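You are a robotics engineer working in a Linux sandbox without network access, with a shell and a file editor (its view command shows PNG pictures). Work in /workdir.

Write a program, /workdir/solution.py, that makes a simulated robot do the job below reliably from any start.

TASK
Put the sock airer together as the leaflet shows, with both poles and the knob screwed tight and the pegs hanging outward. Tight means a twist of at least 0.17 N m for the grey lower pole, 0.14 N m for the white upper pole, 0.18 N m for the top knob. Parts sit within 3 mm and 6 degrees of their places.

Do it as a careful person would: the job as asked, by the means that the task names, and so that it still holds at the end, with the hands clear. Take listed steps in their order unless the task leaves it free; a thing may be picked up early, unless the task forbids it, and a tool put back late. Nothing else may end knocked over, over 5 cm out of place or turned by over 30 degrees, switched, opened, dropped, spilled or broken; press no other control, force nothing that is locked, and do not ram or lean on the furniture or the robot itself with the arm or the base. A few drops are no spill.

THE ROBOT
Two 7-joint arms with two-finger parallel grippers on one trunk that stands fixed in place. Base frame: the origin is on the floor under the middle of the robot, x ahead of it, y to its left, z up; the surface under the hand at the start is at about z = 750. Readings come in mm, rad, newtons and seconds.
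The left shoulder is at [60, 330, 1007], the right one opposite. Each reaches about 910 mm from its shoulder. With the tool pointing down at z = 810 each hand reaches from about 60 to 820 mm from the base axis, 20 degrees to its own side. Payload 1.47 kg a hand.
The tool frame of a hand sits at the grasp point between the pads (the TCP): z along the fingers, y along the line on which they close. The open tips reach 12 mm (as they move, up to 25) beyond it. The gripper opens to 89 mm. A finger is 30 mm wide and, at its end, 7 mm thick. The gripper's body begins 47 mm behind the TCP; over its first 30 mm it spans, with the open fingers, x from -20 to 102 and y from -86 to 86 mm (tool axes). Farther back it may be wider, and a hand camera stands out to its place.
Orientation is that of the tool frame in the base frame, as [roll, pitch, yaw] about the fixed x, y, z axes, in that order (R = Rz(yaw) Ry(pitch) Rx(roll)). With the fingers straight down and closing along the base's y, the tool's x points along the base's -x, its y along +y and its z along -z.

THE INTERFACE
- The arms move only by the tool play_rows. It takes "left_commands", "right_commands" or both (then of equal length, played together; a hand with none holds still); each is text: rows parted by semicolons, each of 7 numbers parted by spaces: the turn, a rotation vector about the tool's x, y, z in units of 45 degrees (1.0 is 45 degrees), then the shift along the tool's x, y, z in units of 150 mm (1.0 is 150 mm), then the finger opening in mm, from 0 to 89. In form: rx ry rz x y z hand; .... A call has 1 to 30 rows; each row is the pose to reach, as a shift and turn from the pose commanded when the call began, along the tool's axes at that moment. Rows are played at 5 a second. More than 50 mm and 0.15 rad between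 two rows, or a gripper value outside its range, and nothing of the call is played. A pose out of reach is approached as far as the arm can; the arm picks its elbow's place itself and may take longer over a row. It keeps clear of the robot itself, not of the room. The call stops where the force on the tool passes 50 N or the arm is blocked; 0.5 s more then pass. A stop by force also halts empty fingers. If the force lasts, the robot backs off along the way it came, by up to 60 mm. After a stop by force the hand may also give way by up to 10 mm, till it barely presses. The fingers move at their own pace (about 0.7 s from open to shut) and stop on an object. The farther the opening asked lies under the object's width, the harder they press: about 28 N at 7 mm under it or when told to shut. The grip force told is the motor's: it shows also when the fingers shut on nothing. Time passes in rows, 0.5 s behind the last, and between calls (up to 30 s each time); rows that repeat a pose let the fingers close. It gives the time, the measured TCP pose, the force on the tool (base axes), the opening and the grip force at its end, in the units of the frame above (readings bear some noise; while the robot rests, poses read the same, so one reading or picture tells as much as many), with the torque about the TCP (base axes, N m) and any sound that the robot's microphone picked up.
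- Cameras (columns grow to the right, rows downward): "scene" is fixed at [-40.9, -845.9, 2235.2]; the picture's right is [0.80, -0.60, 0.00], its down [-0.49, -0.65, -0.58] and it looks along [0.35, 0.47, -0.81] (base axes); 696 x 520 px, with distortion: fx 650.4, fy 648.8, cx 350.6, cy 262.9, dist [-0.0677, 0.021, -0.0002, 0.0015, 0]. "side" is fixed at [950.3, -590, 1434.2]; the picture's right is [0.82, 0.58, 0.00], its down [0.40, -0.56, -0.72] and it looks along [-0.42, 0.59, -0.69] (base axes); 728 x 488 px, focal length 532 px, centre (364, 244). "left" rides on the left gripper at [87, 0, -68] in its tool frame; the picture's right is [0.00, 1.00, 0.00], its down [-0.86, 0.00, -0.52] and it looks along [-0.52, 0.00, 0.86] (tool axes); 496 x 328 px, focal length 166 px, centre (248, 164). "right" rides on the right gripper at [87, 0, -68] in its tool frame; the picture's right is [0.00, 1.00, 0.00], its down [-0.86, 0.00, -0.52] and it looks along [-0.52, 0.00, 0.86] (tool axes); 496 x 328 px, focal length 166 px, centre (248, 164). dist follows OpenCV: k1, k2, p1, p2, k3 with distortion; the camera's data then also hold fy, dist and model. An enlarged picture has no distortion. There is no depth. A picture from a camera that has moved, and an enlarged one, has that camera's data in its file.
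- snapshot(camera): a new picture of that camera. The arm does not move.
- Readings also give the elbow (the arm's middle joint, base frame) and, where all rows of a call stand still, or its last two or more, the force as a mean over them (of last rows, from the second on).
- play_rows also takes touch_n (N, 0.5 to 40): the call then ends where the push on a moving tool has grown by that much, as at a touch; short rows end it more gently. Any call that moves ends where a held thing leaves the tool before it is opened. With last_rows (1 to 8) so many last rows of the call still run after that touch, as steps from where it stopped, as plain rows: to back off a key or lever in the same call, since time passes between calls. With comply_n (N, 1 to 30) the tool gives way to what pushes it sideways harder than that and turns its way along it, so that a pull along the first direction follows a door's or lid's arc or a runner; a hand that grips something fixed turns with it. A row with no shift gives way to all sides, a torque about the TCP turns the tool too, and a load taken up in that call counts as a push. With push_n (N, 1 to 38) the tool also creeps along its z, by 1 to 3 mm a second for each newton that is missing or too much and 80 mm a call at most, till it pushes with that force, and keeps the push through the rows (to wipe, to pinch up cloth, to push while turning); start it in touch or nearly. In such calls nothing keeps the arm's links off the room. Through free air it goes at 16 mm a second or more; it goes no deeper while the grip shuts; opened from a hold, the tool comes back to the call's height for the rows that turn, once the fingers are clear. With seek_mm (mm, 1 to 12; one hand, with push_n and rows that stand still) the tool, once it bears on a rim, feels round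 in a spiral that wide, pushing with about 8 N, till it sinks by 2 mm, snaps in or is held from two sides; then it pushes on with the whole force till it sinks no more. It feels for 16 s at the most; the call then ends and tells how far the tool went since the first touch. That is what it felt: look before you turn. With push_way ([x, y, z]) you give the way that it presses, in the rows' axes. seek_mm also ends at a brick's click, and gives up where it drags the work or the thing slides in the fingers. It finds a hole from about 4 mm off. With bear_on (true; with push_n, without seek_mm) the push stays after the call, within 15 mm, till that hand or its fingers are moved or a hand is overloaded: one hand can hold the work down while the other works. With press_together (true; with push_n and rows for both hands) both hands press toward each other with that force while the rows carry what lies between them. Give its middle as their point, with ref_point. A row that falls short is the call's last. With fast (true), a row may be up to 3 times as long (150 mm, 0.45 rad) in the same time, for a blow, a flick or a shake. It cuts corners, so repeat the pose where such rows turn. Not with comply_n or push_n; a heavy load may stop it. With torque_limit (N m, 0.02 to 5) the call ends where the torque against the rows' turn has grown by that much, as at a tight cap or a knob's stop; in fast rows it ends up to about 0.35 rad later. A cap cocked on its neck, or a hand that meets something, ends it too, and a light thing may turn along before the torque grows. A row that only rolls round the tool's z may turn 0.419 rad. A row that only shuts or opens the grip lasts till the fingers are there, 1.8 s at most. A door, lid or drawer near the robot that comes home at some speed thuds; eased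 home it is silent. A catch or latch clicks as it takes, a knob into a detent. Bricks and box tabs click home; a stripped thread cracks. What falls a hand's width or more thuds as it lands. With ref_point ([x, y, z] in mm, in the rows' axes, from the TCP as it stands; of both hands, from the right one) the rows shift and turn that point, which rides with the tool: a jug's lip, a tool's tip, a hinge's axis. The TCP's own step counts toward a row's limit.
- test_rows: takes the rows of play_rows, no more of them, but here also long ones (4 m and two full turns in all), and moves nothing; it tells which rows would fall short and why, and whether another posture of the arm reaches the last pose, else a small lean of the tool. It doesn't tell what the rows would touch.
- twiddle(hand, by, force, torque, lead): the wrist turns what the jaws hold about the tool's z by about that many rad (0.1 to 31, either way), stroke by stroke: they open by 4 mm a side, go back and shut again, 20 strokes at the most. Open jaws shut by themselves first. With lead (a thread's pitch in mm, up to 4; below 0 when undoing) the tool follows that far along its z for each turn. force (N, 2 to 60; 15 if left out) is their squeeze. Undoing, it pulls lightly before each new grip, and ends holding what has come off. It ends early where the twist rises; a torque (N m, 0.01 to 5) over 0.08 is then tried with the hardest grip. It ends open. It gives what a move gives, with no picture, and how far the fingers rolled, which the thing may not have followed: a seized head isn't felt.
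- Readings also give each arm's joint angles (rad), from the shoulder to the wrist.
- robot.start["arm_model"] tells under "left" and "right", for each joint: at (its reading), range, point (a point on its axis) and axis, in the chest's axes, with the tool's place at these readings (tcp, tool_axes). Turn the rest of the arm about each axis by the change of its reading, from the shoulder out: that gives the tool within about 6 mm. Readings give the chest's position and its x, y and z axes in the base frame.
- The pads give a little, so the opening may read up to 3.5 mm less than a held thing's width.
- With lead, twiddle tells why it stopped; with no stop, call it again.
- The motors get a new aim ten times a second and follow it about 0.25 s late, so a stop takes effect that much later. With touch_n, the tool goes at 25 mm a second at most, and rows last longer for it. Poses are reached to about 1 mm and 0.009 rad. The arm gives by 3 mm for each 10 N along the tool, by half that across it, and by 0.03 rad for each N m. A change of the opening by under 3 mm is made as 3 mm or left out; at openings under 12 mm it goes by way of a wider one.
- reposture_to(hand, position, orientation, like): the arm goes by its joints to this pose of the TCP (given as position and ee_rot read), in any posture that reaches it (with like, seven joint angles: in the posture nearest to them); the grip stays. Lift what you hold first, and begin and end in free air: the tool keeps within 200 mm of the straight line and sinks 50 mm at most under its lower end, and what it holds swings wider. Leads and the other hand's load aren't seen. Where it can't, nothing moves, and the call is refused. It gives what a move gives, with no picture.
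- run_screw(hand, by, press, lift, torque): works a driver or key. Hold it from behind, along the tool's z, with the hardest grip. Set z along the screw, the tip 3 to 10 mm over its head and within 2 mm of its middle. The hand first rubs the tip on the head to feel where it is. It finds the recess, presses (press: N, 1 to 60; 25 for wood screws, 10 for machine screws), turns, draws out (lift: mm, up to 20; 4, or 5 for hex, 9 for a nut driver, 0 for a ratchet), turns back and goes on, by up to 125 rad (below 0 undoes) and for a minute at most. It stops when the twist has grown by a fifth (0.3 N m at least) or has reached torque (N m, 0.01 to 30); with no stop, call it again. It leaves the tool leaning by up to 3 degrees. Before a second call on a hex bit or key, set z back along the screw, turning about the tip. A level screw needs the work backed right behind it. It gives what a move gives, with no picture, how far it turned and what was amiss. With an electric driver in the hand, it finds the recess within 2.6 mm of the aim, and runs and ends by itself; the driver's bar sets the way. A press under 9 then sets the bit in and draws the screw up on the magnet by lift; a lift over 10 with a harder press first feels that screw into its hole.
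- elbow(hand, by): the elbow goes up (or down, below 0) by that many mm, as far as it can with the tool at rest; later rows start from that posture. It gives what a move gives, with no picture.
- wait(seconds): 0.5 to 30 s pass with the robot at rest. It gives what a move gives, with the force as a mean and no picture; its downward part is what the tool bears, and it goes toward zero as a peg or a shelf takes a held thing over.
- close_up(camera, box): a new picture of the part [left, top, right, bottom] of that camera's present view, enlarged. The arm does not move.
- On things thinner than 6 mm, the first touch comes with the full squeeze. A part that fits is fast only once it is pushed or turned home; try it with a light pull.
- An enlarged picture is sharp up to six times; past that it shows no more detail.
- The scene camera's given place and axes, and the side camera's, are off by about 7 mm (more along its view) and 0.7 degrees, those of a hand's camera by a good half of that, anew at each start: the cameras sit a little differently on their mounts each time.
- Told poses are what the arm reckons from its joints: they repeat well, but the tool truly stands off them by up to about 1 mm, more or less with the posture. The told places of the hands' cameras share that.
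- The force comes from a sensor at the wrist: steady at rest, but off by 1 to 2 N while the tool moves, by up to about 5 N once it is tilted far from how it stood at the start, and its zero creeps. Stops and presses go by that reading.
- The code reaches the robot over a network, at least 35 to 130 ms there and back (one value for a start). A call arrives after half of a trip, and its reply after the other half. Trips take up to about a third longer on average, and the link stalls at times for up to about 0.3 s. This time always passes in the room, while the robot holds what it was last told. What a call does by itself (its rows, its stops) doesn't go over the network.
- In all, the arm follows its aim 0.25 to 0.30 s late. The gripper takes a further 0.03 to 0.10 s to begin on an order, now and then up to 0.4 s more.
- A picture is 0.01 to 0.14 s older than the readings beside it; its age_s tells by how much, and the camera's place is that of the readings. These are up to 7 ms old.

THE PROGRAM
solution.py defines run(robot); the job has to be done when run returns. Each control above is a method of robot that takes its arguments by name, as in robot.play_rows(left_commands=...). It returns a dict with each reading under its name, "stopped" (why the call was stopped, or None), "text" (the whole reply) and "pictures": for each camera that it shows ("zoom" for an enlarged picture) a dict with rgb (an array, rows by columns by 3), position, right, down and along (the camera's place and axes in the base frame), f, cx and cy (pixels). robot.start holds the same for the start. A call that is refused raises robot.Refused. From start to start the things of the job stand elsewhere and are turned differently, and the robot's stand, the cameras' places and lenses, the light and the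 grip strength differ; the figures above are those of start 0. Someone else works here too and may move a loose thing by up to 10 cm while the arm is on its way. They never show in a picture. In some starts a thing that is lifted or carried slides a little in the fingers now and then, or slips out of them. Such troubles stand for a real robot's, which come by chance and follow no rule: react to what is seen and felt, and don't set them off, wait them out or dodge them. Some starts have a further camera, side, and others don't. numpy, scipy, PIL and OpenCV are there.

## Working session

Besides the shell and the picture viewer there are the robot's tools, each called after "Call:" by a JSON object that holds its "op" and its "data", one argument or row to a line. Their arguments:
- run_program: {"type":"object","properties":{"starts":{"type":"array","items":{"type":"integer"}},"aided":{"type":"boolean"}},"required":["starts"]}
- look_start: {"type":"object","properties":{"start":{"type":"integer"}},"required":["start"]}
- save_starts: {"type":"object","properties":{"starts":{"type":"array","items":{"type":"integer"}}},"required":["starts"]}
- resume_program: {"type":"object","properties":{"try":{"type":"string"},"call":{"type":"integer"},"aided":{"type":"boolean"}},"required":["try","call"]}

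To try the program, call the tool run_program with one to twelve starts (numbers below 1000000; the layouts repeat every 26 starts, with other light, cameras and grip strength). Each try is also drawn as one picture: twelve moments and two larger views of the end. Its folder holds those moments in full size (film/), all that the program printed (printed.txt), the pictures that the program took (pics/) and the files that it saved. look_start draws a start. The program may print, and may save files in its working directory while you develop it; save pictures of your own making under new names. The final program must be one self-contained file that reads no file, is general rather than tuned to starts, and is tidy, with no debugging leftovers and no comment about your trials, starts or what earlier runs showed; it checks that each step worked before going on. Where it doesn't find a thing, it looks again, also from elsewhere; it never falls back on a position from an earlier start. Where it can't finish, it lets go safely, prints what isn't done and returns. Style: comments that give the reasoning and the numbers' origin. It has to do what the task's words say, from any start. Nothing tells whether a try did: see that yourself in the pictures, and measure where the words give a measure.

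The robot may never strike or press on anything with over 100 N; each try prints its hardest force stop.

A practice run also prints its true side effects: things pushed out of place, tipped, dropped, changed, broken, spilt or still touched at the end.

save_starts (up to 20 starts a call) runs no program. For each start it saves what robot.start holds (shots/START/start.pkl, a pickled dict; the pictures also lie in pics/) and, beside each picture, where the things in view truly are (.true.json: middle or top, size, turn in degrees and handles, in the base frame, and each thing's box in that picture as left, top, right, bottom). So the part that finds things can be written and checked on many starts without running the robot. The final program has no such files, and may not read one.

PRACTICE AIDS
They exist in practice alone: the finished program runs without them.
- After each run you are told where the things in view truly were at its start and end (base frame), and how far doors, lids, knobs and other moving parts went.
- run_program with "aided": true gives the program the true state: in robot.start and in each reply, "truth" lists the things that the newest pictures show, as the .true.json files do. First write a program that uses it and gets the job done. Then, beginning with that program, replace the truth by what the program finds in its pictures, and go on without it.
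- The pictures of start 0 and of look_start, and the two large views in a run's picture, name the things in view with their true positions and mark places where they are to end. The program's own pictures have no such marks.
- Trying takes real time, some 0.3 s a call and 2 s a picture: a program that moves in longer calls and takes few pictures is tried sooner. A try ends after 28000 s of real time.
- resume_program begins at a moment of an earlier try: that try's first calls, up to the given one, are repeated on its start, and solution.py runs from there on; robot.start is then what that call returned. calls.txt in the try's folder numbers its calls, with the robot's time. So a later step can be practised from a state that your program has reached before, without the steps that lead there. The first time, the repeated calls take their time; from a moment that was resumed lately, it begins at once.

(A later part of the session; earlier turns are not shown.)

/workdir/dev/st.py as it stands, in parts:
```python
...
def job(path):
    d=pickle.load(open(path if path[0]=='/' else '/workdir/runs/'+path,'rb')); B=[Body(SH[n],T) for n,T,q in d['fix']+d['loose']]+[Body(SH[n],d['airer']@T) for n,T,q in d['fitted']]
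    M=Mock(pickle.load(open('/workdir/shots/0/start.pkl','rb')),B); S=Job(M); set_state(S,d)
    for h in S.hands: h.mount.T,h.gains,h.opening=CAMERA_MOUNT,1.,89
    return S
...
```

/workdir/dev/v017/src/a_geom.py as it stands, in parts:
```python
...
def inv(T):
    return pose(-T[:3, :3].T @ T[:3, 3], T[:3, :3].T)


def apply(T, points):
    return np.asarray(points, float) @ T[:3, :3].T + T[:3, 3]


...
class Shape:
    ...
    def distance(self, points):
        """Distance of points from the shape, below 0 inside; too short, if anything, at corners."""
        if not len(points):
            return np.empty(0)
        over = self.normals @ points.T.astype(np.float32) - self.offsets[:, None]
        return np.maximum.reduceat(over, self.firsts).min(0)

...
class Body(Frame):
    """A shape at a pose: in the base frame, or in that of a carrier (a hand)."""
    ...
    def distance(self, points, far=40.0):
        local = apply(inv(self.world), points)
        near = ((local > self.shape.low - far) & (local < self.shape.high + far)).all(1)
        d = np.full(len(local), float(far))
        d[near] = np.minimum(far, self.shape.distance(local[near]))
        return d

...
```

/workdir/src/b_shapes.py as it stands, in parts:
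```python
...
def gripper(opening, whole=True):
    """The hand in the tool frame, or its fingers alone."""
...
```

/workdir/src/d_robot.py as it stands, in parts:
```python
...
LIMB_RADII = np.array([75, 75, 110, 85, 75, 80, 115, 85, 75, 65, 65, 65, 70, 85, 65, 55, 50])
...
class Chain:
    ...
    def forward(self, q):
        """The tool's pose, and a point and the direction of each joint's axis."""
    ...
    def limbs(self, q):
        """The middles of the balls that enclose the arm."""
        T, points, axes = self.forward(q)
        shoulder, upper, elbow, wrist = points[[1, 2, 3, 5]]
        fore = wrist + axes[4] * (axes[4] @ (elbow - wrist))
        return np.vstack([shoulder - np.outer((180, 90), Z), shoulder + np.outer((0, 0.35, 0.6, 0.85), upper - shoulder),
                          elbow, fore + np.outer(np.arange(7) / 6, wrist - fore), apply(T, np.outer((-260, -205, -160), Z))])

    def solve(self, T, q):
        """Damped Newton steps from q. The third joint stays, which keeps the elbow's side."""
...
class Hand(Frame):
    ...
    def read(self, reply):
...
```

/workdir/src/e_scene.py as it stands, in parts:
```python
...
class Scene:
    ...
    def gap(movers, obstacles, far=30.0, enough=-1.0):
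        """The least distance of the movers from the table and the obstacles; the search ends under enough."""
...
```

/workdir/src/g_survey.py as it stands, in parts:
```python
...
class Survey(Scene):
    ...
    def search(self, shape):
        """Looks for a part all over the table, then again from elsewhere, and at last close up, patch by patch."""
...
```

```bash
cd /workdir && cat src/d_robot.py src/e_scene.py src/f_grasps.py
```

```text
# ----------------------------------------------------------------------------------------
# The robot: kinematics, and one hand with its camera.
# ----------------------------------------------------------------------------------------
DOWN = pose(R=np.diag([1.0, -1, -1]))       # fingers down, camera on the side away from the robot
CAMERA_MOUNT = frame_zy((86.6, 0, -67.5), (-0.5178, 0, 0.8555), (-0.8555, 0, -0.5178))
LOOKING_DOWN = frame_zy((0, 0, 0), -Z, -X) @ inv(CAMERA_MOUNT)
PICTURE, FOCAL = np.array([496, 328]), 166.1
# Balls that enclose an arm: column, shoulder, upper arm, elbow, forearm, wrist, flange.
LIMB_RADII = np.array([75, 75, 110, 85, 75, 80, 115, 85, 75, 65, 65, 65, 70, 85, 65, 55, 50])
WIDE_OPEN = 89


class Trouble(Exception):
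    """A step went wrong; a new attempt may mend it."""


class Impasse(Exception):
    """A step cannot be done, and further attempts are of no use."""


class Chain:
    """An arm's kinematics, from the model that the robot gives at the start."""

    def __init__(self, start, side):
        model = start["arm_model"][side]
        chest = pose(start["chest position"], np.transpose(start["chest axes"]))
        self.at, self.range = np.array(model["at"]), np.array(model["range"])
        self.points, self.axes = apply(chest, model["point"]), unit(model["axis"] @ chest[:3, :3].T)
        tool = chest @ pose(model["tcp"], np.transpose(model["tool_axes"]))
        self.tool = frame_zy(tool[:3, 3], tool[:3, 2], tool[:3, 1])

    def forward(self, q):
        """The tool's pose, and a point and the direction of each joint's axis."""
        R, t, points, axes = np.eye(3), np.zeros(3), np.empty((7, 3)), np.empty((7, 3))
        for i, vector in enumerate(self.axes * (q - self.at)[:, None]):
            points[i], axes[i] = R @ self.points[i] + t, R @ self.axes[i]
            R = R @ cv2.Rodrigues(vector)[0]
            t = points[i] - R @ self.points[i]
        return pose(t, R) @ self.tool, points, axes

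    def limbs(self, q):
        """The middles of the balls that enclose the arm."""
        T, points, axes = self.forward(q)
        shoulder, upper, elbow, wrist = points[[1, 2, 3, 5]]
        fore = wrist + axes[4] * (axes[4] @ (elbow - wrist))
        return np.vstack([shoulder - np.outer((180, 90), Z), shoulder + np.outer((0, 0.35, 0.6, 0.85), upper - shoulder),
                          elbow, fore + np.outer(np.arange(7) / 6, wrist - fore), apply(T, np.outer((-260, -205, -160), Z))])

    def solve(self, T, q):
        """Damped Newton steps from q. The third joint stays, which keeps the elbow's side."""
        for _ in range(30):
            now, points, axes = self.forward(q)
            spin = cv2.Rodrigues(T[:3, :3] @ now[:3, :3].T)[0][:, 0]
            error = np.concatenate([(T - now)[:3, 3] / 300, spin])
            if np.abs(error).max() < 3e-4:
                return q
            J = np.vstack([cross(axes, now[:3, 3] - points).T / 300, axes.T]) * (1, 1, 0, 1, 1, 1, 1)
            step = J.T @ np.linalg.solve(J @ J.T + 1e-3 * np.eye(6), error)
            q = q + step * min(1, 0.6 / np.abs(step).max())
        return None

    def easy(self, q):
        """Whether rows can be trusted there: off the stops, with the elbow and wrist not straight."""
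        return (q is not None and (q > self.range[:, 0] + 0.15).all() and (q < self.range[:, 1] - 0.15).all()
                and 0.6 < q[3] < 2.85 and 0.3 < abs(q[5]) < 2.7)

    def may_reach(self, T, spare=0.0):
        """A quick test: the wrist, 250 mm behind the TCP, is at most 725 mm from the shoulder."""
        return math.dist(T[:3, 3] - 250 * T[:3, 2], self.points[1]) < 725 - spare

    def posture(self, T, *then, swivels=(0.0, 0.8, -0.8)):
        """Easy joint angles for T, from which the poses then are reached as well; or None."""
        if not all(map(self.may_reach, (T, *then))):
            return None
        wrist = apply(T, -250 * Z) - self.points[1]
        bearing = np.arctan2(wrist[1], wrist[0]) * self.axes[0, 2]
        for swivel in swivels:
            q = self.solve(T, np.array([bearing - swivel / 2, 0.1, swivel, 1.7, 0, 1.2, 0]))
            if q is not None:
                q[[4, 6]] = wrap(q[[4, 6]])
                if self.easy(q) and all(self.easy(self.solve(other, q)) for other in then):
                    return q
        return None


class Hand(Frame):
    """T is the tool's pose as measured, aim the one commanded, from which rows are reckoned."""

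    def __init__(self, robot, side):
        super().__init__(np.eye(4))
        self.robot, self.side, self.sign = robot, side, 1 if side == "left" else -1
        self.chain, self.mount, self.gains = Chain(robot.start, side), Frame(CAMERA_MOUNT), 1.0
        self.shoulder = self.chain.points[1]
        self.home = shift(350, 440 * self.sign, 1080) @ turn(0.3 * self.sign * Z) @ DOWN
        self.home_joints = self.chain.posture(self.home)
        self.other = self.held = self.grasp = None
        self.read(robot.start)
        self.aim, self.opening, self.swaying = self.T, min(self.width, WIDE_OPEN), True

    def read(self, reply):
        position, rot, self.q, self.force, self.torque = (
            np.array(reply[f"{self.side}_{key}"], float)
            for key in ("position", "ee_rot", "joint angles", "force", "wrist_torque"))
        T = pose(position, Rotation.from_euler("xyz", rot).as_matrix())
        if np.abs(T - self.T).max() > 0.15:
            self.station = Frame(T)
        self.T, self.width = T, reply[self.side + "_grip_width"]
        self.body, self.limbs = Body(gripper(round(self.width)), T), self.chain.limbs(self.q)

    @contextlib.contextmanager
    def supposed(self, q):
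        """For planning: within this, the arm counts as standing at those joint angles."""
        real = self.q, self.T, self.body, self.limbs
        self.q, self.T, self.limbs = q, self.chain.forward(q)[0], self.chain.limbs(q)
        self.body = Body(self.body.shape, self.T)
        yield
        self.q, self.T, self.body, self.limbs = real

    def call(self, control, aim=None, **arguments):
        reply = getattr(self.robot, control)(**arguments)
        self.read(reply)
        self.other.read(reply)
        short = aim is None or reply["stopped"] or "push_n" in arguments or "out of reach" in reply["text"]
        self.aim = self.T if short else aim
        self.swaying = self.other.swaying = control != "wait"
        trace(self, control, arguments, reply)  #DEV
        return reply

    def play(self, poses, opening=None, **options):
        """Plays the poses as rows, and tells why they were stopped, if they were."""
        self.opening = self.opening if opening is None else np.clip(opening, 0, WIDE_OPEN)
        steps = [inv(self.aim) @ T for T in poses]
        rows = [(*turn_of(D) / (45 * DEG), *D[:3, 3] / 150, self.opening) for D in steps]
        options[self.side + "_commands"] = ";".join(" ".join(f"{v:.5f}" for v in row) for row in rows)
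        return self.call("play_rows", poses[-1], **options)["stopped"]

    def line(self, T, step=40.0, **options):
        """Goes straight to T by rows of at most step mm and 0.14 rad."""
        far, turned = apart(self.aim, T)
        n = int(max(far / step, turned / 0.14)) + 1
        poses = [between(self.aim, T, (i + 1) / n) for i in range(n)]
        for i in range(0, n, 30):
            if stopped := self.play(poses[i:i + 30], **options):
                return stopped
        return None

    def fingers(self, opening):
        return self.play([self.aim], opening)

    def settle(self):
        """After a move the arm sways for most of a second, by up to half a degree, and more than it reads."""
        if self.swaying:
            self.call("wait", self.aim, seconds=0.5)

    def trim(self, T, **options):
        """Goes to T and takes out what the arm falls short. The height matters least."""
        for _ in range(4):
            stopped = self.line(T @ inv(self.T) @ self.aim, **options)
            self.settle()
            if stopped or close(shift(z=(T - self.T)[2, 3] * 0.7) @ self.T, T, 0.3, 0.007):
                break

    def swing_to(self, q):
        """Goes straight in the joints, in pieces short enough that the tool's arc is never refused."""
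        for joints in np.linspace(self.q, q, int(np.abs(q - self.q)[:6].max() / 0.8) + 2)[1:]:
            T = self.chain.forward(joints)[0]
            try:
                stopped = self.call("reposture_to", T, hand=self.side, position=T[:3, 3].tolist(), like=joints.tolist(),
                                    orientation=Rotation.from_matrix(T[:3, :3]).as_euler("xyz").tolist())["stopped"]
            except self.robot.Refused:
                note("refused", T[:3, 3], self.q, joints, sys.exc_info()[1])  #DEV
                stopped = next(filter(None, (self.line(self.chain.forward(part)[0], touch_n=15)
                                             for part in np.linspace(self.q, joints, 5)[1:])), None)
            if stopped:
                return stopped
        return None

    def look(self, point=None, radius=0.0):
        """A list with the camera's whole view, or with the part round a point enlarged; empty if that is out of view."""
        self.settle()
        half = 1.0
        if point is not None:
            c = apply(inv(self.T @ self.mount.T), point)
            pixel = PICTURE / 2 + FOCAL * c[:2] / max(c[2], 1)
            if not (0 < pixel[0] < PICTURE[0] and 0 < pixel[1] < PICTURE[1]):
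                return []
            half = max(FOCAL * radius * norm(c) / c[2] ** 2 / PICTURE[1], 1 / 12)      # sharp up to six times
        if half > 0.45:
            picture = self.robot.snapshot(camera=self.side)["pictures"][self.side]
        else:
            pixel = np.clip(pixel, half * PICTURE, (1 - half) * PICTURE)
            box = np.r_[pixel - half * PICTURE, pixel + half * PICTURE].round().astype(int).tolist()
            picture = self.robot.close_up(camera=self.side, box=box)["pictures"]["zoom"]
        fingers = Body(gripper(round(self.width), whole=False), np.eye(4), self.station)
        view = View(picture, self.station, self.mount, self.gains, [fingers, self.other.body])
        keep(self, picture, view)  #DEV
        return [view]


def gaze(point, far, bearing, lean, roll=0.0):
    """The tool pose whose camera looks at point from that far and that bearing, lean off the vertical.

    At roll 0 the hand stays on the robot's side of the camera, where its joints are easiest.
    """
    way = -np.array([np.cos(bearing) * np.sin(lean), np.sin(bearing) * np.sin(lean), np.cos(lean)])
    return pose(point - far * way) @ swing(-Z, way) @ turn(roll * Z) @ LOOKING_DOWN


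@functools.cache
def gazes(far, lean):
    return [gaze(np.zeros(3), far, bearing * DEG, lean * DEG, roll * DEG) for bearing in range(0, 360, 30) for roll in range(0, 360, 60)]


# ----------------------------------------------------------------------------------------
# The scene: what stands where, and how the hands get about in it and look at it.
# ----------------------------------------------------------------------------------------
class Scene:
    def __init__(self, robot):
        self.left, self.right = self.hands = Hand(robot, "left"), Hand(robot, "right")
        self.left.other, self.right.other = self.right, self.left
        self.fixtures, self.loose, self.fitted = [], [], []
        self.last_seen = []                 # the shapes and places of parts that have gone missing
        self.unsure = []                    # loose parts that want a closer look
        self.misses = []                    # tool poses at which a grasp has failed
        self.random = np.random.default_rng(0)
        self.airer = Frame(np.eye(4))       # the foot's middle; it turns with the hub

    @property
    def bodies(self):
        return self.fixtures + self.loose + self.fitted

    @property
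    def things(self):
        """The bodies, less those that only stand for room to keep out of."""
        return [body for body in self.bodies if body.shape.tint]

    @property
    def held(self):
        return [hand.held for hand in self.hands if hand.held]

    def hands_for(self, point):
        """Both hands, that on the point's side of the airer first."""
        return self.hands[::1 if point[1] > self.airer.T[1, 3] else -1]

    def edge_distance(self, point):
        """How far a point lies within the table's near edges."""
        return min(point[:2] - self.rack.T[:2, 3] - TABLE_CORNER)

    def obstacles(self, hand, but=()):
        """All that a hand may meet or that may block its view, the other hand included."""
        return [body for body in (*self.bodies, hand.other.body, hand.other.held) if body and body not in but]

    # -- clearance --
    @staticmethod
    def gap(movers, obstacles, far=30.0, enough=-1.0):
        """The least distance of the movers from the table and the obstacles; the search ends under enough."""
        gap = min(far, *(mover.lowest - TABLE_Z for mover in movers))
        for mover, body in itertools.product(movers, obstacles):
            if gap < enough:
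                break
            gap = min(gap, mover.gap(body, max(gap, 1.0)))
        return gap

    def limb_gap(self, hand, q, with_other=True):
        limbs = hand.chain.limbs(q)
        large = [body for body in self.bodies if body.shape.radius > 40] + [hand.other.body] * with_other
        gaps = [limbs[:, 2] - TABLE_Z + 1e3 * (limbs[:, 0] < 200)] + [body.distance(limbs, 200) for body in large]
        if with_other:
            theirs, mine = hand.other.limbs, Body(hand.body.shape, hand.chain.forward(q)[0])
            gaps += [(norm(limbs[:, None] - theirs) - LIMB_RADII).min(1), mine.distance(theirs, 200)]
        return (np.min(gaps, 0) - LIMB_RADII).min()

    def hand_gap(self, hand, q, far, with_other=True, enough=-1.0):
        """The clearance of an arm, its hand and what that holds at these joint angles."""
        T = hand.chain.forward(q)[0]
        movers = [Body(hand.body.shape, T)] + ([Body(hand.held.shape, T @ hand.held.T)] if hand.held else [])
        gap = self.gap(movers, self.obstacles(hand) if with_other else self.bodies, far, enough)
        return gap if gap < enough else min(gap, self.limb_gap(hand, q, with_other))

    # -- getting about --
    def route(self, hand, T, q, with_other=True, detours=0):
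        """The joint angles at the ends of legs that lead to T, each straight in the joints; or None.

        At either end the hand rises no more than it must: straight up, slanting away from the airer,
        out to its own side, or backward. In between it goes straight, by its home, or by a random detour.
        """
        ends = [(end, joints, self.hand_gap(hand, joints, 25, with_other)) for end, joints in ((hand.T, hand.q), (T, q))]
        rises = [(0, 0, 0, 0), (30, 0, 90, 0), (0, 0, 0, 100)]
        rises += [(up, up * slant, 0, 0) for up in (50, 110, 180, 270) for slant in (0, 0.5)]
        vias = [hand.home_joints, *filter(hand.chain.easy, (hand.q + q) / 2 + self.random.normal(0, 0.5, (detours, 7)))]

        @functools.cache
        def stop(end, rise):
            if end is None:
                return vias[rise]
            place, joints, _ = ends[end]
            away, inward = (unit(way * (1, 1, 0)) for way in ((place - self.airer.T)[:3, 3], hand.shoulder - place[:3, 3]))
            for back in (0, 60, 140) if any(rise) else ():
                raised = pose(rise @ np.array([Z, away, hand.sign * Y, -place[:3, 2]]) + back * inward) @ place
                for solved in (hand.chain.solve(raised, joints), hand.chain.posture(raised)):
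                    if hand.chain.easy(solved):
                        return solved
            return None if any(rise) else joints

        @functools.cache
        def clear(a, b):
            qa, qb = stop(*a), stop(*b)
            if qa is None or qb is None:
                return False
            n = int((apart(*(hand.chain.forward(joints)[0] for joints in (qa, qb)))[0] + 150 * np.abs(qb - qa).max()) / 25) + 2
            for share in sorted(np.arange(1, n + 1) / n, key=lambda share: abs(share - 0.5)):
                joints = qa + (qb - qa) * share
                place = hand.chain.forward(joints)[0]
                # Near an end that is itself cramped, the way need only open out.
                need = min(12 if detours else 22, *(gap - 4 + 0.1 * apart(place, end)[0] for end, _, gap in ends))
                if self.hand_gap(hand, joints, 25, with_other, need) < need:
                    return False
            return True

        pairs = sorted(itertools.product(rises, repeat=2), key=lambda pair: np.sum(np.multiply(pair, (1, 2, 1.5, 3))))
        for via, (first, last) in itertools.product([[]] + [[(None, i)] for i in range(len(vias))], pairs):
            stops = list(dict.fromkeys([(0, rises[0]), (0, first), *via, (1, last), (1, rises[0])]))
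            if all(clear(a, b) for a, b in sorted(zip(stops, stops[1:]), key=lambda leg: leg[0][0] != leg[1][0])):
                return [stop(*key) for key in stops[1:]]
        return None

    def follow(self, hand, legs):
        for joints in legs or ():
            if np.abs(joints - hand.q).max() > 0.02 and (stopped := hand.swing_to(joints)):
                raise Trouble(f"the {hand.side} hand was stopped on its way: {stopped}")
        return bool(legs)

    def travel(self, hand, T, q):
        """Takes the hand through free air to T, after sending the other one home if it is in the way."""
        def send_home(which, detours=0):
            return self.follow(which, self.route(which, which.home, which.home_joints, detours=detours))

        free = self.hand_gap(hand, q, 25) >= self.hand_gap(hand, q, 25, False) or hand.other.held
        if free and self.follow(hand, self.route(hand, T, q)):
            return
        for detours in (0, 80):
            if not send_home(hand.other, detours) and send_home(hand, detours):     # they hem each other in
                send_home(hand.other, detours)
            if self.follow(hand, self.route(hand, T, q, detours=detours)):
                return
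        note("no way", hand.T, hand.q, self.hand_gap(hand, hand.q, 25), self.limb_gap(hand, hand.q), T, q, self.hand_gap(hand, q, 25), self.limb_gap(hand, q))  #DEV
        raise Trouble(f"no clear way for the {hand.side} hand")

    def go_home(self, hand):
        self.travel(hand, hand.home, hand.home_joints)

    def visit(self, hand, T, q, need):
        """Travels to T if the hand has need mm of room there and a way to it; tells whether it did."""
        if q is None or self.hand_gap(hand, q, need + 5, False) < need or not self.route(hand, T, q, False):
            return False
        self.travel(hand, T, q)
        return True

    # -- looking --
    def viewpoints(self, hand, point, far=230, apart_from=(), but=(), leans=(12, 30, 45), spread=50):
        """Poses and joints with a clear view of point: the nearest first that are spread degrees off the eyes given."""
        choices = [hand.T] + [pose(point) @ T for more in (0, 70) for lean in leans for T in gazes(far + more, lean)]
        cameras = np.array(choices) @ hand.mount.T
        sights = cameras[:, :3, 3] - point
        crowded = sum(np.maximum(0, spread - angle(sights, eye - point) / DEG) for eye in apart_from)
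        aside = np.maximum(0, angle(-sights, cameras[:, :3, 2]) / DEG - 30) + np.maximum(0, min(leans) - angle(sights, Z) / DEG)
        distance, turned = np.transpose([apart(hand.T, T) for T in choices])
        across = np.maximum(0, 90 - hand.sign * (np.array(choices) @ (0, 0, -250, 1))[:, 1])    # of the wrist
        costs = (12 * (crowded + aside) + 2 * np.maximum(0, norm(sights) - far) + 3 * across
                 + distance / 2 + 70 * turned + 60 * (distance > 1))
        blockers = [body for body in self.obstacles(hand, but) if body.distance(point[None])[0] > 6 or body is hand.other.body]
        for i in np.argsort(costs):
            T, eye = choices[i], cameras[i, :3, 3]
            if not hand.chain.may_reach(T) or (norm(np.linspace(eye, point, 12)[:, None] - hand.other.limbs) < LIMB_RADII).any():
                continue
            if not any(body.hides(eye, point[None], 2).any() for body in (*blockers, Body(gripper(round(hand.width), False), T))):
                q = hand.chain.posture(T, swivels=[0.0]) if i else hand.q
                if not i or q is not None and self.hand_gap(hand, q, 35, enough=30) >= 30:
                    yield T, q

    def glance(self, point, radius):
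        """Enlarged views of a point from where the hands are."""
        return [view for hand in self.hands for view in hand.look(point, radius)]

    def look_round(self, hand, point, radius, count, far=230, but=(), seen=(), **more):
        """Enlarged views of a point from several sides, other than those that it has been seen from."""
        views = []
        for _ in range(count):
            for T, q in itertools.islice(self.viewpoints(hand, point, far, [v.eye for v in (*seen, *views)], but, **more), 25):
                if q is hand.q or self.route(hand, T, q):
                    self.travel(hand, T, q)
                    views += hand.look(point, radius)
                    break
        return views

    def overview(self, hand, eye, lean):
        """A wide view from about that place, leaning forward by lean degrees; none if there is no getting there."""
        for more in ((0, 0, 0), (30, 0, 0), (0, 0, 40), (-40, 0, 80), (60, 0, 80), (-100, 0, 110)):
            T = gaze(np.add(eye, more), 0, np.pi, lean * DEG)
            if self.visit(hand, T, hand.chain.posture(T), 30):
                return hand.look()
        return []


# ----------------------------------------------------------------------------------------
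# The ways to hold each part. A final grasp is one with which the part can be fitted; from
# any other, the part is passed to the other hand.
# ----------------------------------------------------------------------------------------
class Grasp:
    def __init__(self, T, width, cost=0.0, final=False):
        self.T, self.width, self.cost, self.final = T, width, cost, final
        self.pads = apply(T, (tip_of(width) - 6) * Z)

    def spun(self, spin):
        return Grasp(spin @ self.T, self.width, self.cost, self.final)


@functools.cache
def spins_of(shape):
    """The turns about its axis that make no difference to holding or fitting a part."""
    return [turn(yaw * DEG * Z) for yaw in range(0, 1 if shape in (ARM, PEG) else 360, 20)]


def pinches(point, closing, width, tilts, depth, cost=0.0, final=False, aside=0.0):
    """Grasps from the part's top, tilted about the closing line, with the tips depth beyond point."""
    grasps = []
    for tilt, k in itertools.product(tilts, (1, -1)):
        top = X if closing[2] == 1 else unit(closing * closing[2] - Z)
        approach = apply(turn(closing * tilt * DEG), top)
        tcp = point + approach * (depth - tip_of(width)) + aside * cross(closing, approach)
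        grasps.append(Grasp(frame_zy(tcp, approach, k * closing), width, cost, final))
    return grasps


def peg_grasps():
    """A peg lies any way up, so each pair of its faces is tried from all round. The less of
    the faces the pads cover, the more a grasp costs."""
    faces = (((16.95, -4.5, -40), (16.95, 4.5, -14), X, 9.9, 0.0),      # the jaws, across
             ((12, 0, -40), (21.9, 0, -15), Y, 9.9, 0.0),               # the jaws, as they close
             ((-6.5, 0, 0), (6.5, 0, 16), Y, 13, 0.0),                  # the socket
             ((7.7, -6.5, 0), (7.7, 6.5, 16), X, 28.4, 0.0),            # the socket and the handles
             ((-6.5, -6.5, 7.95), (6.5, 6.5, 7.95), Z, 15.9, 0.1),      # the socket's two mouths
             ((12, 0, 10), (21.9, 0, 18), Y, 16.8, 0.7))                # the handles' ends, on which it can swing
    depths = [(6.5, 0), (3, 0), (-1, 0)] + [(d, k * a) for d, a in ((6.5, 7), (3, 7), (1, 8), (2.5, 12)) for k in (1, -1)]
    grasps = []
    for (low, high, closing, width, cost), (depth, aside) in itertools.product(faces, depths):
        face = lattice(low, high, 1.0).reshape(-1, 3)
        for grasp in pinches(np.add(low, high) / 2, closing, width, np.arange(16) * 22.5, depth, cost, aside=aside):
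            x, _, z = apply(inv(grasp.T), face).T
            area = np.sum((np.abs(x) < 15) & (z < tip_of(width)))
            if area > 35 and Body(gripper(width, False), grasp.T).distance(PEG.wire).min() > -0.3:
                grasp.cost += 100 / area
                grasp.final = bool(grasp.T[2, 2] < -0.3 and area > 60 and not cost)
                grasps.append(grasp)
    return grasps


def side_pinches(points, closing, width, holds):
    """Grasps all along a fallen rod or bar. Each of the holds is a lean along it, a depth and a shift
    aside: the more the hand leans, the more the pads hold with a corner, to stay off the ground."""
    return [grasp for point, (lean, depth, aside), k, side in itertools.product(points, holds, (1, -1), (1, -1))
            if (lean or k > 0) and (closing[2] or side > 0)
            for grasp in pinches(point, closing, width, [90 * side + k * lean], depth, 1.3 + lean / 100 + 2 / (2 + depth), aside=k * aside)]


@functools.cache
def grasps_of(shape):
    if shape is DISH:       # wider than the hand opens: by the wall, which leans out by 14 degrees
        rim = np.array([59.4, 0, 18]), apply(turn(14 * DEG * Y), X), 3
        return pinches(*rim, [0], 11, 0, True) + pinches(*rim, [20, -20], 6, 1, True)
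    fallen = np.outer((16, 32, 48), Z), Y
    holds = [(lean, depth, aside) for lean, aside in ((0, 0), (20, 8), (40, 10)) for depth in (7.5, 4)]
    if shape is LOWER:
        return (pinches(70 * Z, Y, 24, [0], 28, 0, True) + pinches(52 * Z, Y, 24, [25, 35, 45], 12, 0, True)
                + pinches(52 * Z, Y, 24, [55, 70, 90], 9, 0.5, True) + pinches(16 * Z, Y, 24, [90, 115], 8, 0.5)
                + side_pinches(*fallen, 24, holds))
    if shape is UPPER:      # from straight above, its rod ends 3 mm short of the palm
        return (pinches(64 * Z, Y, 22, [0], 11, 0, True) + pinches(46 * Z, Y, 22, [45], 10, 0, True)
                + pinches(46 * Z, Y, 22, [55, 70, 90], 8, 0.5, True) + pinches(16 * Z, Y, 22, [90, 115], 7, 0.5)
                + side_pinches(*fallen, 22, holds))
    if shape is HUB:
        return (pinches(28 * Z, Y, 80, [0], 18, 0, True) + pinches(20 * Z, Y, 80, [20, 40], 8, 0.5, True)
                + pinches(14 * Z, Y, 80, [135, 180], 0, 1) + pinches(np.array([-28, 0, 14]), Z, 28, [0], 6, 1.2))
    if shape is DISC:       # by the boss, or across the plate
        return (pinches(16 * Z, Y, 28, [0], 10, 0, True) + pinches(11 * Z, Y, 28, [10, 20, 35], 2.5, 0.5, True, 9)
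                + pinches(2 * Z, Y, 68, [180], 6, 1))
    if shape is KNOB:
        return (pinches(20 * Z, Y, 30.4, [0], 15, 0, True) + pinches(12 * Z, Y, 30.4, [10, 20, 35], 4, 0.5, True, 8)
                + pinches(5 * Z, Y, 30.4, [90], 10, 1, False, 12) + pinches(0 * Z, Y, 30.4, [180], 8, 1)
                + pinches(20 * Z, Y, 30.4, [0], 8, 1, True))
    if shape is ARM:        # across the bar, best between the rack's two rails
        tops = [(42, [0], 0), (42, [20, -20, 35, -35], 0.3)] + [(x, [0, 25, -25], 0.8 + x / 250) for x in (50, 64, 78)]
        return [*(grasp for x, tilts, cost in tops for grasp in pinches(np.array([x, 0, 5]), Y, 8, tilts, 8, cost, True)),
                *side_pinches(lattice((21, 0, 4.9), (77, 0, 4.9), 7).reshape(-1, 3), Z, 9.8, ((0, 2, 0), (20, 1, 12), (40, 0.5, 13)))]
    return peg_grasps()
```

```bash
cd /workdir && cat dev/st.py; grep -E "^\[(1172|1174|1175|1176|1177|1179) " runs/018_start5/log.txt | grep " \. r" | sed -E 's/ +/ /g' | cut -c1-260; grep -E "^ *(1174|1176|1177)\b" runs/018_start5/calls.txt | cut -c1-420; cat dev/pegs.py | head -50
```

```text
"""exec: gives job(path) = Job with a saved state, on the mock"""
__name__='st'; exec(open('/workdir/dev/mock.py').read()); os.chdir('/tmp'); exec(compile(open('/workdir/src/z_job.py').read(),'/workdir/src/z_job.py','exec')); exec(open('/workdir/dev/debug.py').read()); _LOG=sys.stdout; trace=keep=lambda *a:None
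def job(path):
    d=pickle.load(open(path if path[0]=='/' else '/workdir/runs/'+path,'rb')); B=[Body(SH[n],T) for n,T,q in d['fix']+d['loose']]+[Body(SH[n],d['airer']@T) for n,T,q in d['fitted']]
    M=Mock(pickle.load(open('/workdir/shots/0/start.pkl','rb')),B); S=Job(M); set_state(S,d)
    for h in S.hands: h.mount.T,h.gains,h.opening=CAMERA_MOUNT,1.,89
    return S
def homed(S):
    for h in S.hands:
        q=h.chain.posture(h.home); h.q,h.T,h.aim,h.limbs=q,h.home,h.home,h.chain.limbs(q); h.body=Body(gripper(30),h.T)
        m=h.robot.H[h.side]; m.q,m.T=q,h.home
    return S
def why(S,body,spare=10,most=12):
    for cost,hand,g,T in sorted(S.picks(body,spare),key=lambda p:p[0])[:most]:
        M=[Body(gripper(round(g.width+8)),T@shift(z=-b)) for b in (0,20,45)]+[Body(gripper(round(g.width)),shift(z=45)@T)]
        gaps={o.shape.name+('*' if o is body else ''):round(float(min(m.gap(o) for m in (M[:3] if o is body else M))),1) for o in sorted(S.bodies,key=lambda o:-min(m.gap(o) for m in M))}
        q=hand.chain.posture(T@shift(z=-45),shift(z=45)@T,T)
        print('%.1f'%cost,hand.side[0],T[:3,3].round(),'ap',T[:3,2].round(1),'x',T[:3,0].round(1),'low %.1f'%(M[0].lowest-750),{k:v for k,v in gaps.items() if v<1.5},None if q is None else 'limb %.0f'%S.limb_gap(hand,hand.chain.solve(T,q),False))
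[1172 1998 273 p238] . r wait {'seconds': 0.5} [ 325.8 -131.4 946.4] e [ 2.7 -0.9 0.4] F [-1. 2.6 -1.6] M [ 0.09 -0.07 -0.13] w 9.90 23.90 q [-0. -0.4 -0. 2.8 1.3 1.3 -2.4]
[1174 2001 273 p239] . r repo [ 474.6 -168.7 1048.1] e [0. 0. 0.] F [-0.7 0.9 -1.2] M [ 0.02 -0.18 -0.1 ] w 0.00 19.50 q [ 0.2 -0.5 -0. 2.5 0.8 0.7 -2.1] stopped (right hand): the held thing left the tool
[1175 2002 273 p239] . r play [ 474.4 -168.7 1048. ] e [-0.2 0. -0.1] F [-0.8 1. -1.1] M [ 0. -0.17 -0.11] w 0.00 19.70 q [ 0.2 -0.5 -0. 2.5 0.8 0.7 -2.1] heard: thud
[1176 2004 274 p239] . r repo [ 465.6 -270.8 983.3] e [0.1 2.5 1.3] F [0.2 5.9 0.9] M [ 0.22 -0.17 -0.16] w 0.00 18.30 q [-0.3 -0.2 -0. 2.5 1.1 1.3 -1.9] heard: thud
[1177 2005 274 p239] . r repo [ 472.8 -283.3 966.1] e [0. 0. 0.] F [-1.1 3.6 6.5] M [ 0.23 -0.1 -0.15] w 0.00 19.40 q [-0.3 -0.1 -0. 2.4 1.1 1.3 -2. ] stopped (right hand): the force on the tool passed its limit at 50 N (the readings are from after the stop)
[1179 2009 274 p239] . r repo [ 522.6 -345.8 910.8] e [-0.3 -0.1 0.2] F [-0.6 1.6 -1.2] M [-0.1 -0.1 -0.01] w 24.00 0.00 q [-0.3 0.2 0. 2.1 0.6 1.2 -0.9]
1174 2001.2 s reposture_to
1176 2003.7 s reposture_to
1177 2004.8 s reposture_to
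"""python dev/pegs.py SEED N: random peg lies round the rack -> what take() would do"""
import sys; _a=sys.argv[1:]
exec(open('/workdir/dev/st.py').read())
from scipy.spatial import ConvexHull
S=job('011_start4/state_peg6.pkl'); rng=np.random.default_rng(int(_a[0])); step=STEPS[-1]
for b in S.fitted: b.T=S.seats[b]
for h in S.hands:
    q=h.chain.posture(h.home); h.q,h.T,h.limbs=q,h.home,h.chain.limbs(q); h.body=Body(gripper(30),h.T)
H=ConvexHull(PEG.corners).equations; com=np.array([11.5,0,-3.])
def rest(d):
    n=H[np.argmin(np.where(H[:,:3]@d>.1,-(H[:,:3]@com+H[:,3])/np.maximum(H[:,:3]@d,.1),1e9)),:3]; return swing(n,-Z)
LIES=[turn(k*np.pi/2*X)@turn(-k*4*DEG*X) for k in(1,-1)]*2+[rest(-X)]*2+[rest(X)]
def lie():
    while 1:
        T=turn(rng.uniform(0,7)*Z)@LIES[rng.integers(len(LIES))]@pose(-PEG.middle); p=rng.uniform((-200,-230),(230,40)); on=abs(p[0])<160 and p[1]>-184
        b=Body(PEG,S.rack.T@shift(*p,8*on-Body(PEG,T).lowest)@T)
        if Body(PEG,shift(z=1)@b.T).gap(S.rack)>0.3 and S.edge_distance(b.middle)>10 and min(b.gap(o) for o in S.fixtures if o is not S.rack)>10 and not(on and p[1]>-30): return b,p
_LOG=open('/dev/null','w'); res=[]
class Did(Exception): pass
def pick(hand,body,grasp,T,opening,q): raise Did('pick %s w%d c%.1f f%d tilt%d open%d'%(hand.side[0],grasp.width,grasp.cost,grasp.final,angle(T[:3,2],-Z)/DEG,opening),hand,grasp)
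S.pick=pick
def note(*a):
    if a[0]=='DRAG': raise Did('drag',a[3])
for i in range(int(_a[1])):
    b,p=lie(); t=time.process_time(); out=[]
    for k in range(3):
        S.loose=[b]; plan=S.planner(step)
        try: S.take(step,plan)
        except Trouble: out.append('NONE'); break
        except Did as d:
            out.append(d.args[0])
            if out[-1]=='drag': b.T=pose(d.args[1])@b.T; out.append(str(d.args[1][:2].round()))
            else: out.append('passes%d'%min(n for n in range(4) if n==3 or plan(*d.args[1:],n))); break
    print(i,p.round(),'tilt%d axis%d'%(angle(b.T[:3,2],Z)/DEG,np.arctan2(b.T[1,2],b.T[0,2])/DEG),*out,'%.0fs'%(time.process_time()-t),flush=True)
```

```bash
cd /workdir && cat > /tmp/a1.py <<'E'
exec(open('/workdir/dev/st.py').read())
S=job('018_start5/state_peg5.pkl'); h=S.right
qs=[[-0.,-0.4,-0.,2.8,1.3,1.3,-2.4],[0.2,-0.5,-0.,2.5,0.8,0.7,-2.1],[-0.3,-0.2,-0.,2.5,1.1,1.3,-1.9],[-0.3,-0.1,-0.,2.4,1.1,1.3,-2.]]
ps=[[325.8,-131.4,946.4],[474.6,-168.7,1048.1],[465.6,-270.8,983.3],[472.8,-283.3,966.1]]
Q=[]
for q,p in zip(qs,ps):
    T=h.chain.forward(np.array(q))[0]; print(T[:3,3].round(),p); T[:3,3]=p; Q.append(h.chain.solve(T,np.array(q)))
for a,b in zip(Q,Q[1:]):
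    for s in np.linspace(0,1,7):
        q=a+(b-a)*s; T=h.chain.forward(q)[0]; G=Body(gripper(0),T); L=h.chain.limbs(q)
        print('%.2f'%s,T[:3,3].round(),'z',T[:3,2].round(2),'x',T[:3,0].round(2),{b.shape.name[:4]:round(float(G.gap(b,60))) for b in sorted(S.fitted,key=lambda b:-G.gap(b,60)) if G.gap(b,60)<59}, 'limb',min((b.distance(L,200)-LIMB_RADII).min() for b in S.fitted).round())
E
python /tmp/a1.py; grep -n "def gripper" -A32 src/b_shapes.py; ls runs/018_start5/film runs/018_start5/pics | sed -n '1,14p'; ls runs/018_start5/pics | grep -E "^(23[6-9]|24[0-3])"
```

```text
[ 334. -121.  955.] [325.8, -131.4, 946.4]
[ 473. -173. 1055.] [474.6, -168.7, 1048.1]
[ 440. -245.  968.] [465.6, -270.8, 983.3]
[ 469. -254.  967.] [472.8, -283.3, 966.1]
0.00 [ 326. -131.  946.] z [-0.01  0.93 -0.37] x [-0.04  0.37  0.93] {'lock': 57, 'hub': 55, 'arm': 4, 'peg': 3} limb 23.0
0.17 [ 345. -140.  944.] z [ 0.01  0.87 -0.49] x [-0.09  0.49  0.87] {'knob': 58, 'lock': 56, 'hub': 52, 'arm': 4, 'peg': 1} limb 26.0
0.33 [ 368. -149.  949.] z [ 0.05  0.81 -0.59] x [-0.14  0.59  0.8 ] {'arm': 11, 'lock': 46, 'hub': 38, 'peg': 7} limb 43.0
0.50 [ 393. -158.  962.] z [ 0.11  0.74 -0.66] x [-0.19  0.67  0.71] {'arm': 13, 'whit': 47, 'knob': 39, 'lock': 26, 'hub': 24, 'peg': 14} limb 67.0
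0.67 [ 421. -164.  982.] z [ 0.2   0.67 -0.72] x [-0.24  0.74  0.63] {'arm': 12, 'whit': 37, 'lock': 24, 'hub': 23, 'peg': 23, 'knob': 23} limb 85.0
0.83 [ 449. -168. 1011.] z [ 0.3   0.61 -0.74] x [-0.29  0.79  0.54] {'arm': 36, 'hub': 48, 'lock': 40, 'peg': 38, 'whit': 38, 'knob': 28} limb 85.0
1.00 [ 475. -169. 1048.] z [ 0.41  0.55 -0.73] x [-0.32  0.83  0.45] {'knob': 51} limb 85.0
0.00 [ 475. -169. 1048.] z [ 0.41  0.55 -0.73] x [-0.32  0.83  0.45] {'knob': 51} limb 85.0
0.17 [ 475. -187. 1026.] z [ 0.34  0.58 -0.74] x [-0.19  0.81  0.55] {'lock': 56, 'whit': 54, 'arm': 46, 'peg': 50, 'knob': 43} limb 85.0
0.33 [ 474. -205. 1008.] z [ 0.27  0.62 -0.74] x [-0.06  0.77  0.63] {'hub': 53, 'knob': 52, 'lock': 52, 'arm': 27, 'peg': 44} limb 85.0
0.50 [ 472. -222.  995.] z [ 0.22  0.67 -0.71] x [0.08 0.71 0.7 ] {'lock': 57, 'hub': 54, 'arm': 30, 'peg': 41} limb 85.0
0.67 [ 469. -238.  986.] z [ 0.18  0.73 -0.66] x [0.21 0.62 0.75] {'arm': 32, 'peg': 40} limb 85.0
0.83 [ 467. -254.  983.] z [ 0.17  0.79 -0.59] x [0.33 0.52 0.79] {'arm': 38, 'peg': 42} limb 78.0
1.00 [ 466. -271.  983.] z [ 0.17  0.85 -0.5 ] x [0.44 0.39 0.81] {'arm': 49, 'peg': 46} limb 74.0
0.00 [ 466. -271.  983.] z [ 0.17  0.85 -0.5 ] x [0.44 0.39 0.81] {'arm': 49, 'peg': 46} limb 74.0
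0.17 [ 467. -273.  980.] z [ 0.17  0.85 -0.5 ] x [0.42 0.4  0.81] {'arm': 49, 'peg': 47} limb 72.0
0.33 [ 468. -275.  978.] z [ 0.17  0.85 -0.5 ] x [0.41 0.41 0.82] {'arm': 49, 'peg': 46} limb 73.0
0.50 [ 469. -277.  975.] z [ 0.17  0.85 -0.5 ] x [0.4  0.41 0.82] {'arm': 50, 'peg': 46} limb 74.0
0.67 [ 471. -279.  972.] z [ 0.17  0.85 -0.5 ] x [0.38 0.42 0.83] {'arm': 50, 'peg': 47} limb 76.0
0.83 [ 472. -281.  969.] z [ 0.17  0.85 -0.5 ] x [0.36 0.42 0.83] {'arm': 50, 'peg': 48} limb 77.0
1.00 [ 473. -283.  966.] z [ 0.17  0.85 -0.5 ] x [0.35 0.43 0.83] {'peg': 50, 'arm': 50} limb 79.0
79:def gripper(opening, whole=True):
80-    """The hand in the tool frame, or its fingers alone."""
81-    s, y, z = Shape("hand", "dark", 2.5), opening / 2, tip_of(opening)
82-    for k in (1, -1):
83-        s.box(-16, 16, k * y, k * (y + 6.5), z - 38, z, edges=False)
84-        s.box(-10, 10, k * (y + 6), k * (y + 13), z - 38, z - 7, edges=False)
85-        links = [(y + 2, z - 37), (13, -72), (46, -90), (y + 50 - opening ** 2 / 900, z - 61 - opening / 5.5),
86-                 (y + 19, z - 39)]
87-        s.prism([(k * a, b) for a, b in links][::k], -15, 15, ACROSS, edges=False)
88-    if not whole:
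89-        return s.done()
90-    sideways = pose(R=np.column_stack([X, Z, -Y]))
91-    s.prism([(24, -47), (-24, -47), (-39, -150), (39, -150)], -51, 51, sideways, edges=False)
92-    s.prism([(90, -50), (70, -62), (30, -115), (36, -130), (98, -90), (110, -72)], -16, 16, sideways, edges=False)
93-    return s.box(-60, -30, -19, 19, -140, -83, edges=False).done()
94-
95-
96-def fingertips(opening):
97-    """The straight parts of the fingertips' outline, as the hand's own camera sees them."""
98-    s, y, z = Shape("fingertips", "dark", 1.5), opening / 2 + 0.12, tip_of(opening)
99-    for k in (1, -1):
100-        s.box(-10, 10, k * (y + 1), k * (y + 3), z - 30, z - 8, edges=False)
101-        s.line((-11, k * y, z - 1.25), (11, k * y, z - 1.25), Z, -k * Y)
102-        s.line((-14.6, k * y, z - 30), (-14.6, k * y, z - 5), -X, -k * Y)
103-        s.line((16, k * (y + 5.94), z - 13), (16, k * (y + 5.94), z - 5), X, k * Y)
104-        s.edge([(14.9, k * (y + a), z - 1.15) for a in np.linspace(2.7, 5.1, 6)], Y, X, Z)
105-    return s.done()
106-
107-
108-FOOT, DISH, HUB, PEG, RACK = make_foot(), make_dish(), make_hub(), make_peg(), make_rack()
109-ARM = with_arm_ends(Shape("arm", "white").box(-2.9, 103.9, -4, 4, 0, 9.8, rounding=0.6))
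110-ARM_ENDS = with_arm_ends(Shape("arm's ends", "white"))
111-LOWER = with_stud(Shape("grey pole", "dark").drum(12.05, 0, 70, 0.7), 70, 83)
runs/018_start5/film:
00_0s.png
01_50s.png
02_97s.png
03_197s.png
04_305s.png
05_598s.png
06_879s.png
07_1102s.png
08_1376s.png
09_1831s.png
10_2252s.png
11_2752s.png

239_zoom.json
239_zoom.png
240_zoom.json
240_zoom.png
```

```bash
cd /workdir && cat sv; ./sv 018_start5 238:241
```

```text
#!/usr/bin/env python
# sv RUN n[:m] ... : views n drawn with the state as of view m (default n+1); n- = raw
exec(open('/workdir/dev/tools.py').read())
V=loadv(sys.argv[1]); ims=[]
for a in sys.argv[2:]:
    raw=a.endswith('-'); n,*m=map(int,a.rstrip('-').split(':')); v=V[n](); B=[] if raw else [b for b in V[min(len(V)-1,m[0] if m else n+1)]().state if b.shape.tint]
    ims.append(draw(v,B,[v.other],gamma=.7))
mont.mont(ims,min(3,len(ims)) if len(ims)!=4 else 2,'/workdir/pics/a.png',sys.argv[2:])
```

View /workdir/pics/a.png

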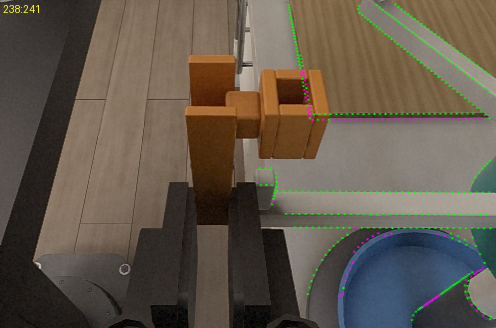

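```bash
cd /workdir && ./sv 018_start5 239- 240- 241- 242-
```

```text
(no output)
```

View /workdir/pics/a.png

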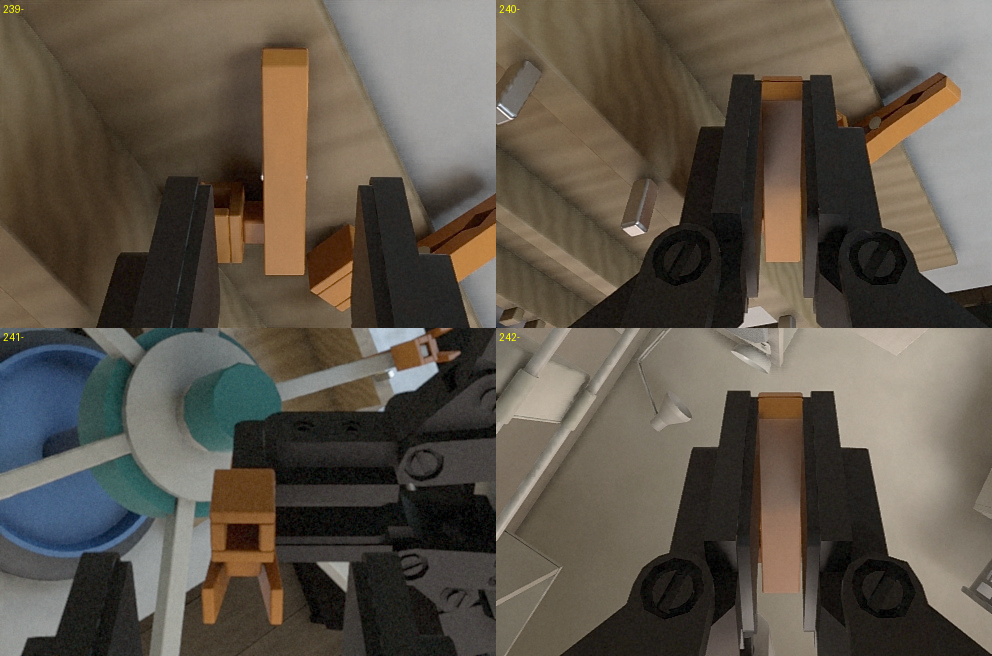

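```bash
cd /workdir && cat > /tmp/a2.py <<'E'
import re,glob,numpy as np,collections
from scipy.spatial.transform import Rotation as R
def nums(s): return np.array([float(x) for x in re.findall(r'-?\d+\.?\d*(?:e-?\d+)?',s)])
st=collections.defaultdict(list)
for f in sorted(glob.glob('/workdir/runs/01[2-8]_start*/log.txt')):
    L=open(f).read().split('\n'); air=None; cur=None
    for i,l in enumerate(L):
        if ' airer True' in l: a=nums(l.split('T(')[1].split(')')[0]); air=(a[:3],R.from_rotvec(np.radians(a[3:])))
        if 'FIT' in l and ' peg ' in l:
            seat=nums(l.split('peg')[1].split('T(')[0]); t=nums(l.split('T(')[1].split(')')[0])
            Rs=air[1]*R.from_rotvec([0,0,np.arctan2(seat[1],seat[0])]); ps=air[0]+air[1].apply(seat)
            M=(Rs.inv()*R.from_rotvec(np.radians(t[3:]))).as_matrix(); p=Rs.inv().apply(t[:3]-ps)
            out='?'; w=None
            for m in L[i+1:]:
                if w is None and ' . '+l.split('FIT ')[1][0] in m: w=float(re.search(r' w (\S+)',m).group(1))
                if 'TROUBLE' in m: out=m.split('TROUBLE')[1][9:25]; break
                if 'SAVED' in m: out='ok'; break
            tip=p+M[:,2]*24
            key=('XYZ'[np.abs(M[:,1]).argmax()], 'jaw' if tip[2]<-9 and w<13 else 'sock', int(round(np.degrees(np.arccos(-M[2,2]))/22.5)*22.5))
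            st[key].append((out,f.split('/')[3][:3]+'/'+f.split('start')[1].split('/')[0]))
for k,v in sorted(st.items()): print(k,len(v),dict(collections.Counter(o+(' '+r if o!='ok' else '') for o,r in v)))
E
python /tmp/a2.py
```

```text
('X', 'jaw', 67) 22 {'does not go down 017/44': 2, 'ok': 1, 'does not go down 018/10': 16, 'does not go down 018/5': 3}
('X', 'sock', 0) 16 {'ok': 16}
('X', 'sock', 22) 5 {'ok': 5}
('X', 'sock', 45) 16 {'ok': 15, 't hand was stopp 018/10': 1}
('X', 'sock', 67) 8 {'ok': 7, 't hand was stopp 017/25': 1}
('Y', 'jaw', 45) 37 {'ok': 27, 'is not on the ai 012/30': 1, 'does not go down 016/15': 1, 'does not go down 018/2': 1, 'is not to be see 018/2': 2, 'r is not where i 018/5': 2, 'does not go down 018/5': 3}
('Y', 'jaw', 67) 14 {'ok': 14}
('Y', 'sock', 0) 134 {'ok': 123, 'r is not where i 014/113': 6, 'r is not where i 018/5': 4, 'is not to be see 018/5': 1}
('Y', 'sock', 22) 17 {'ok': 17}
('Y', 'sock', 45) 1 {'ok': 1}
```

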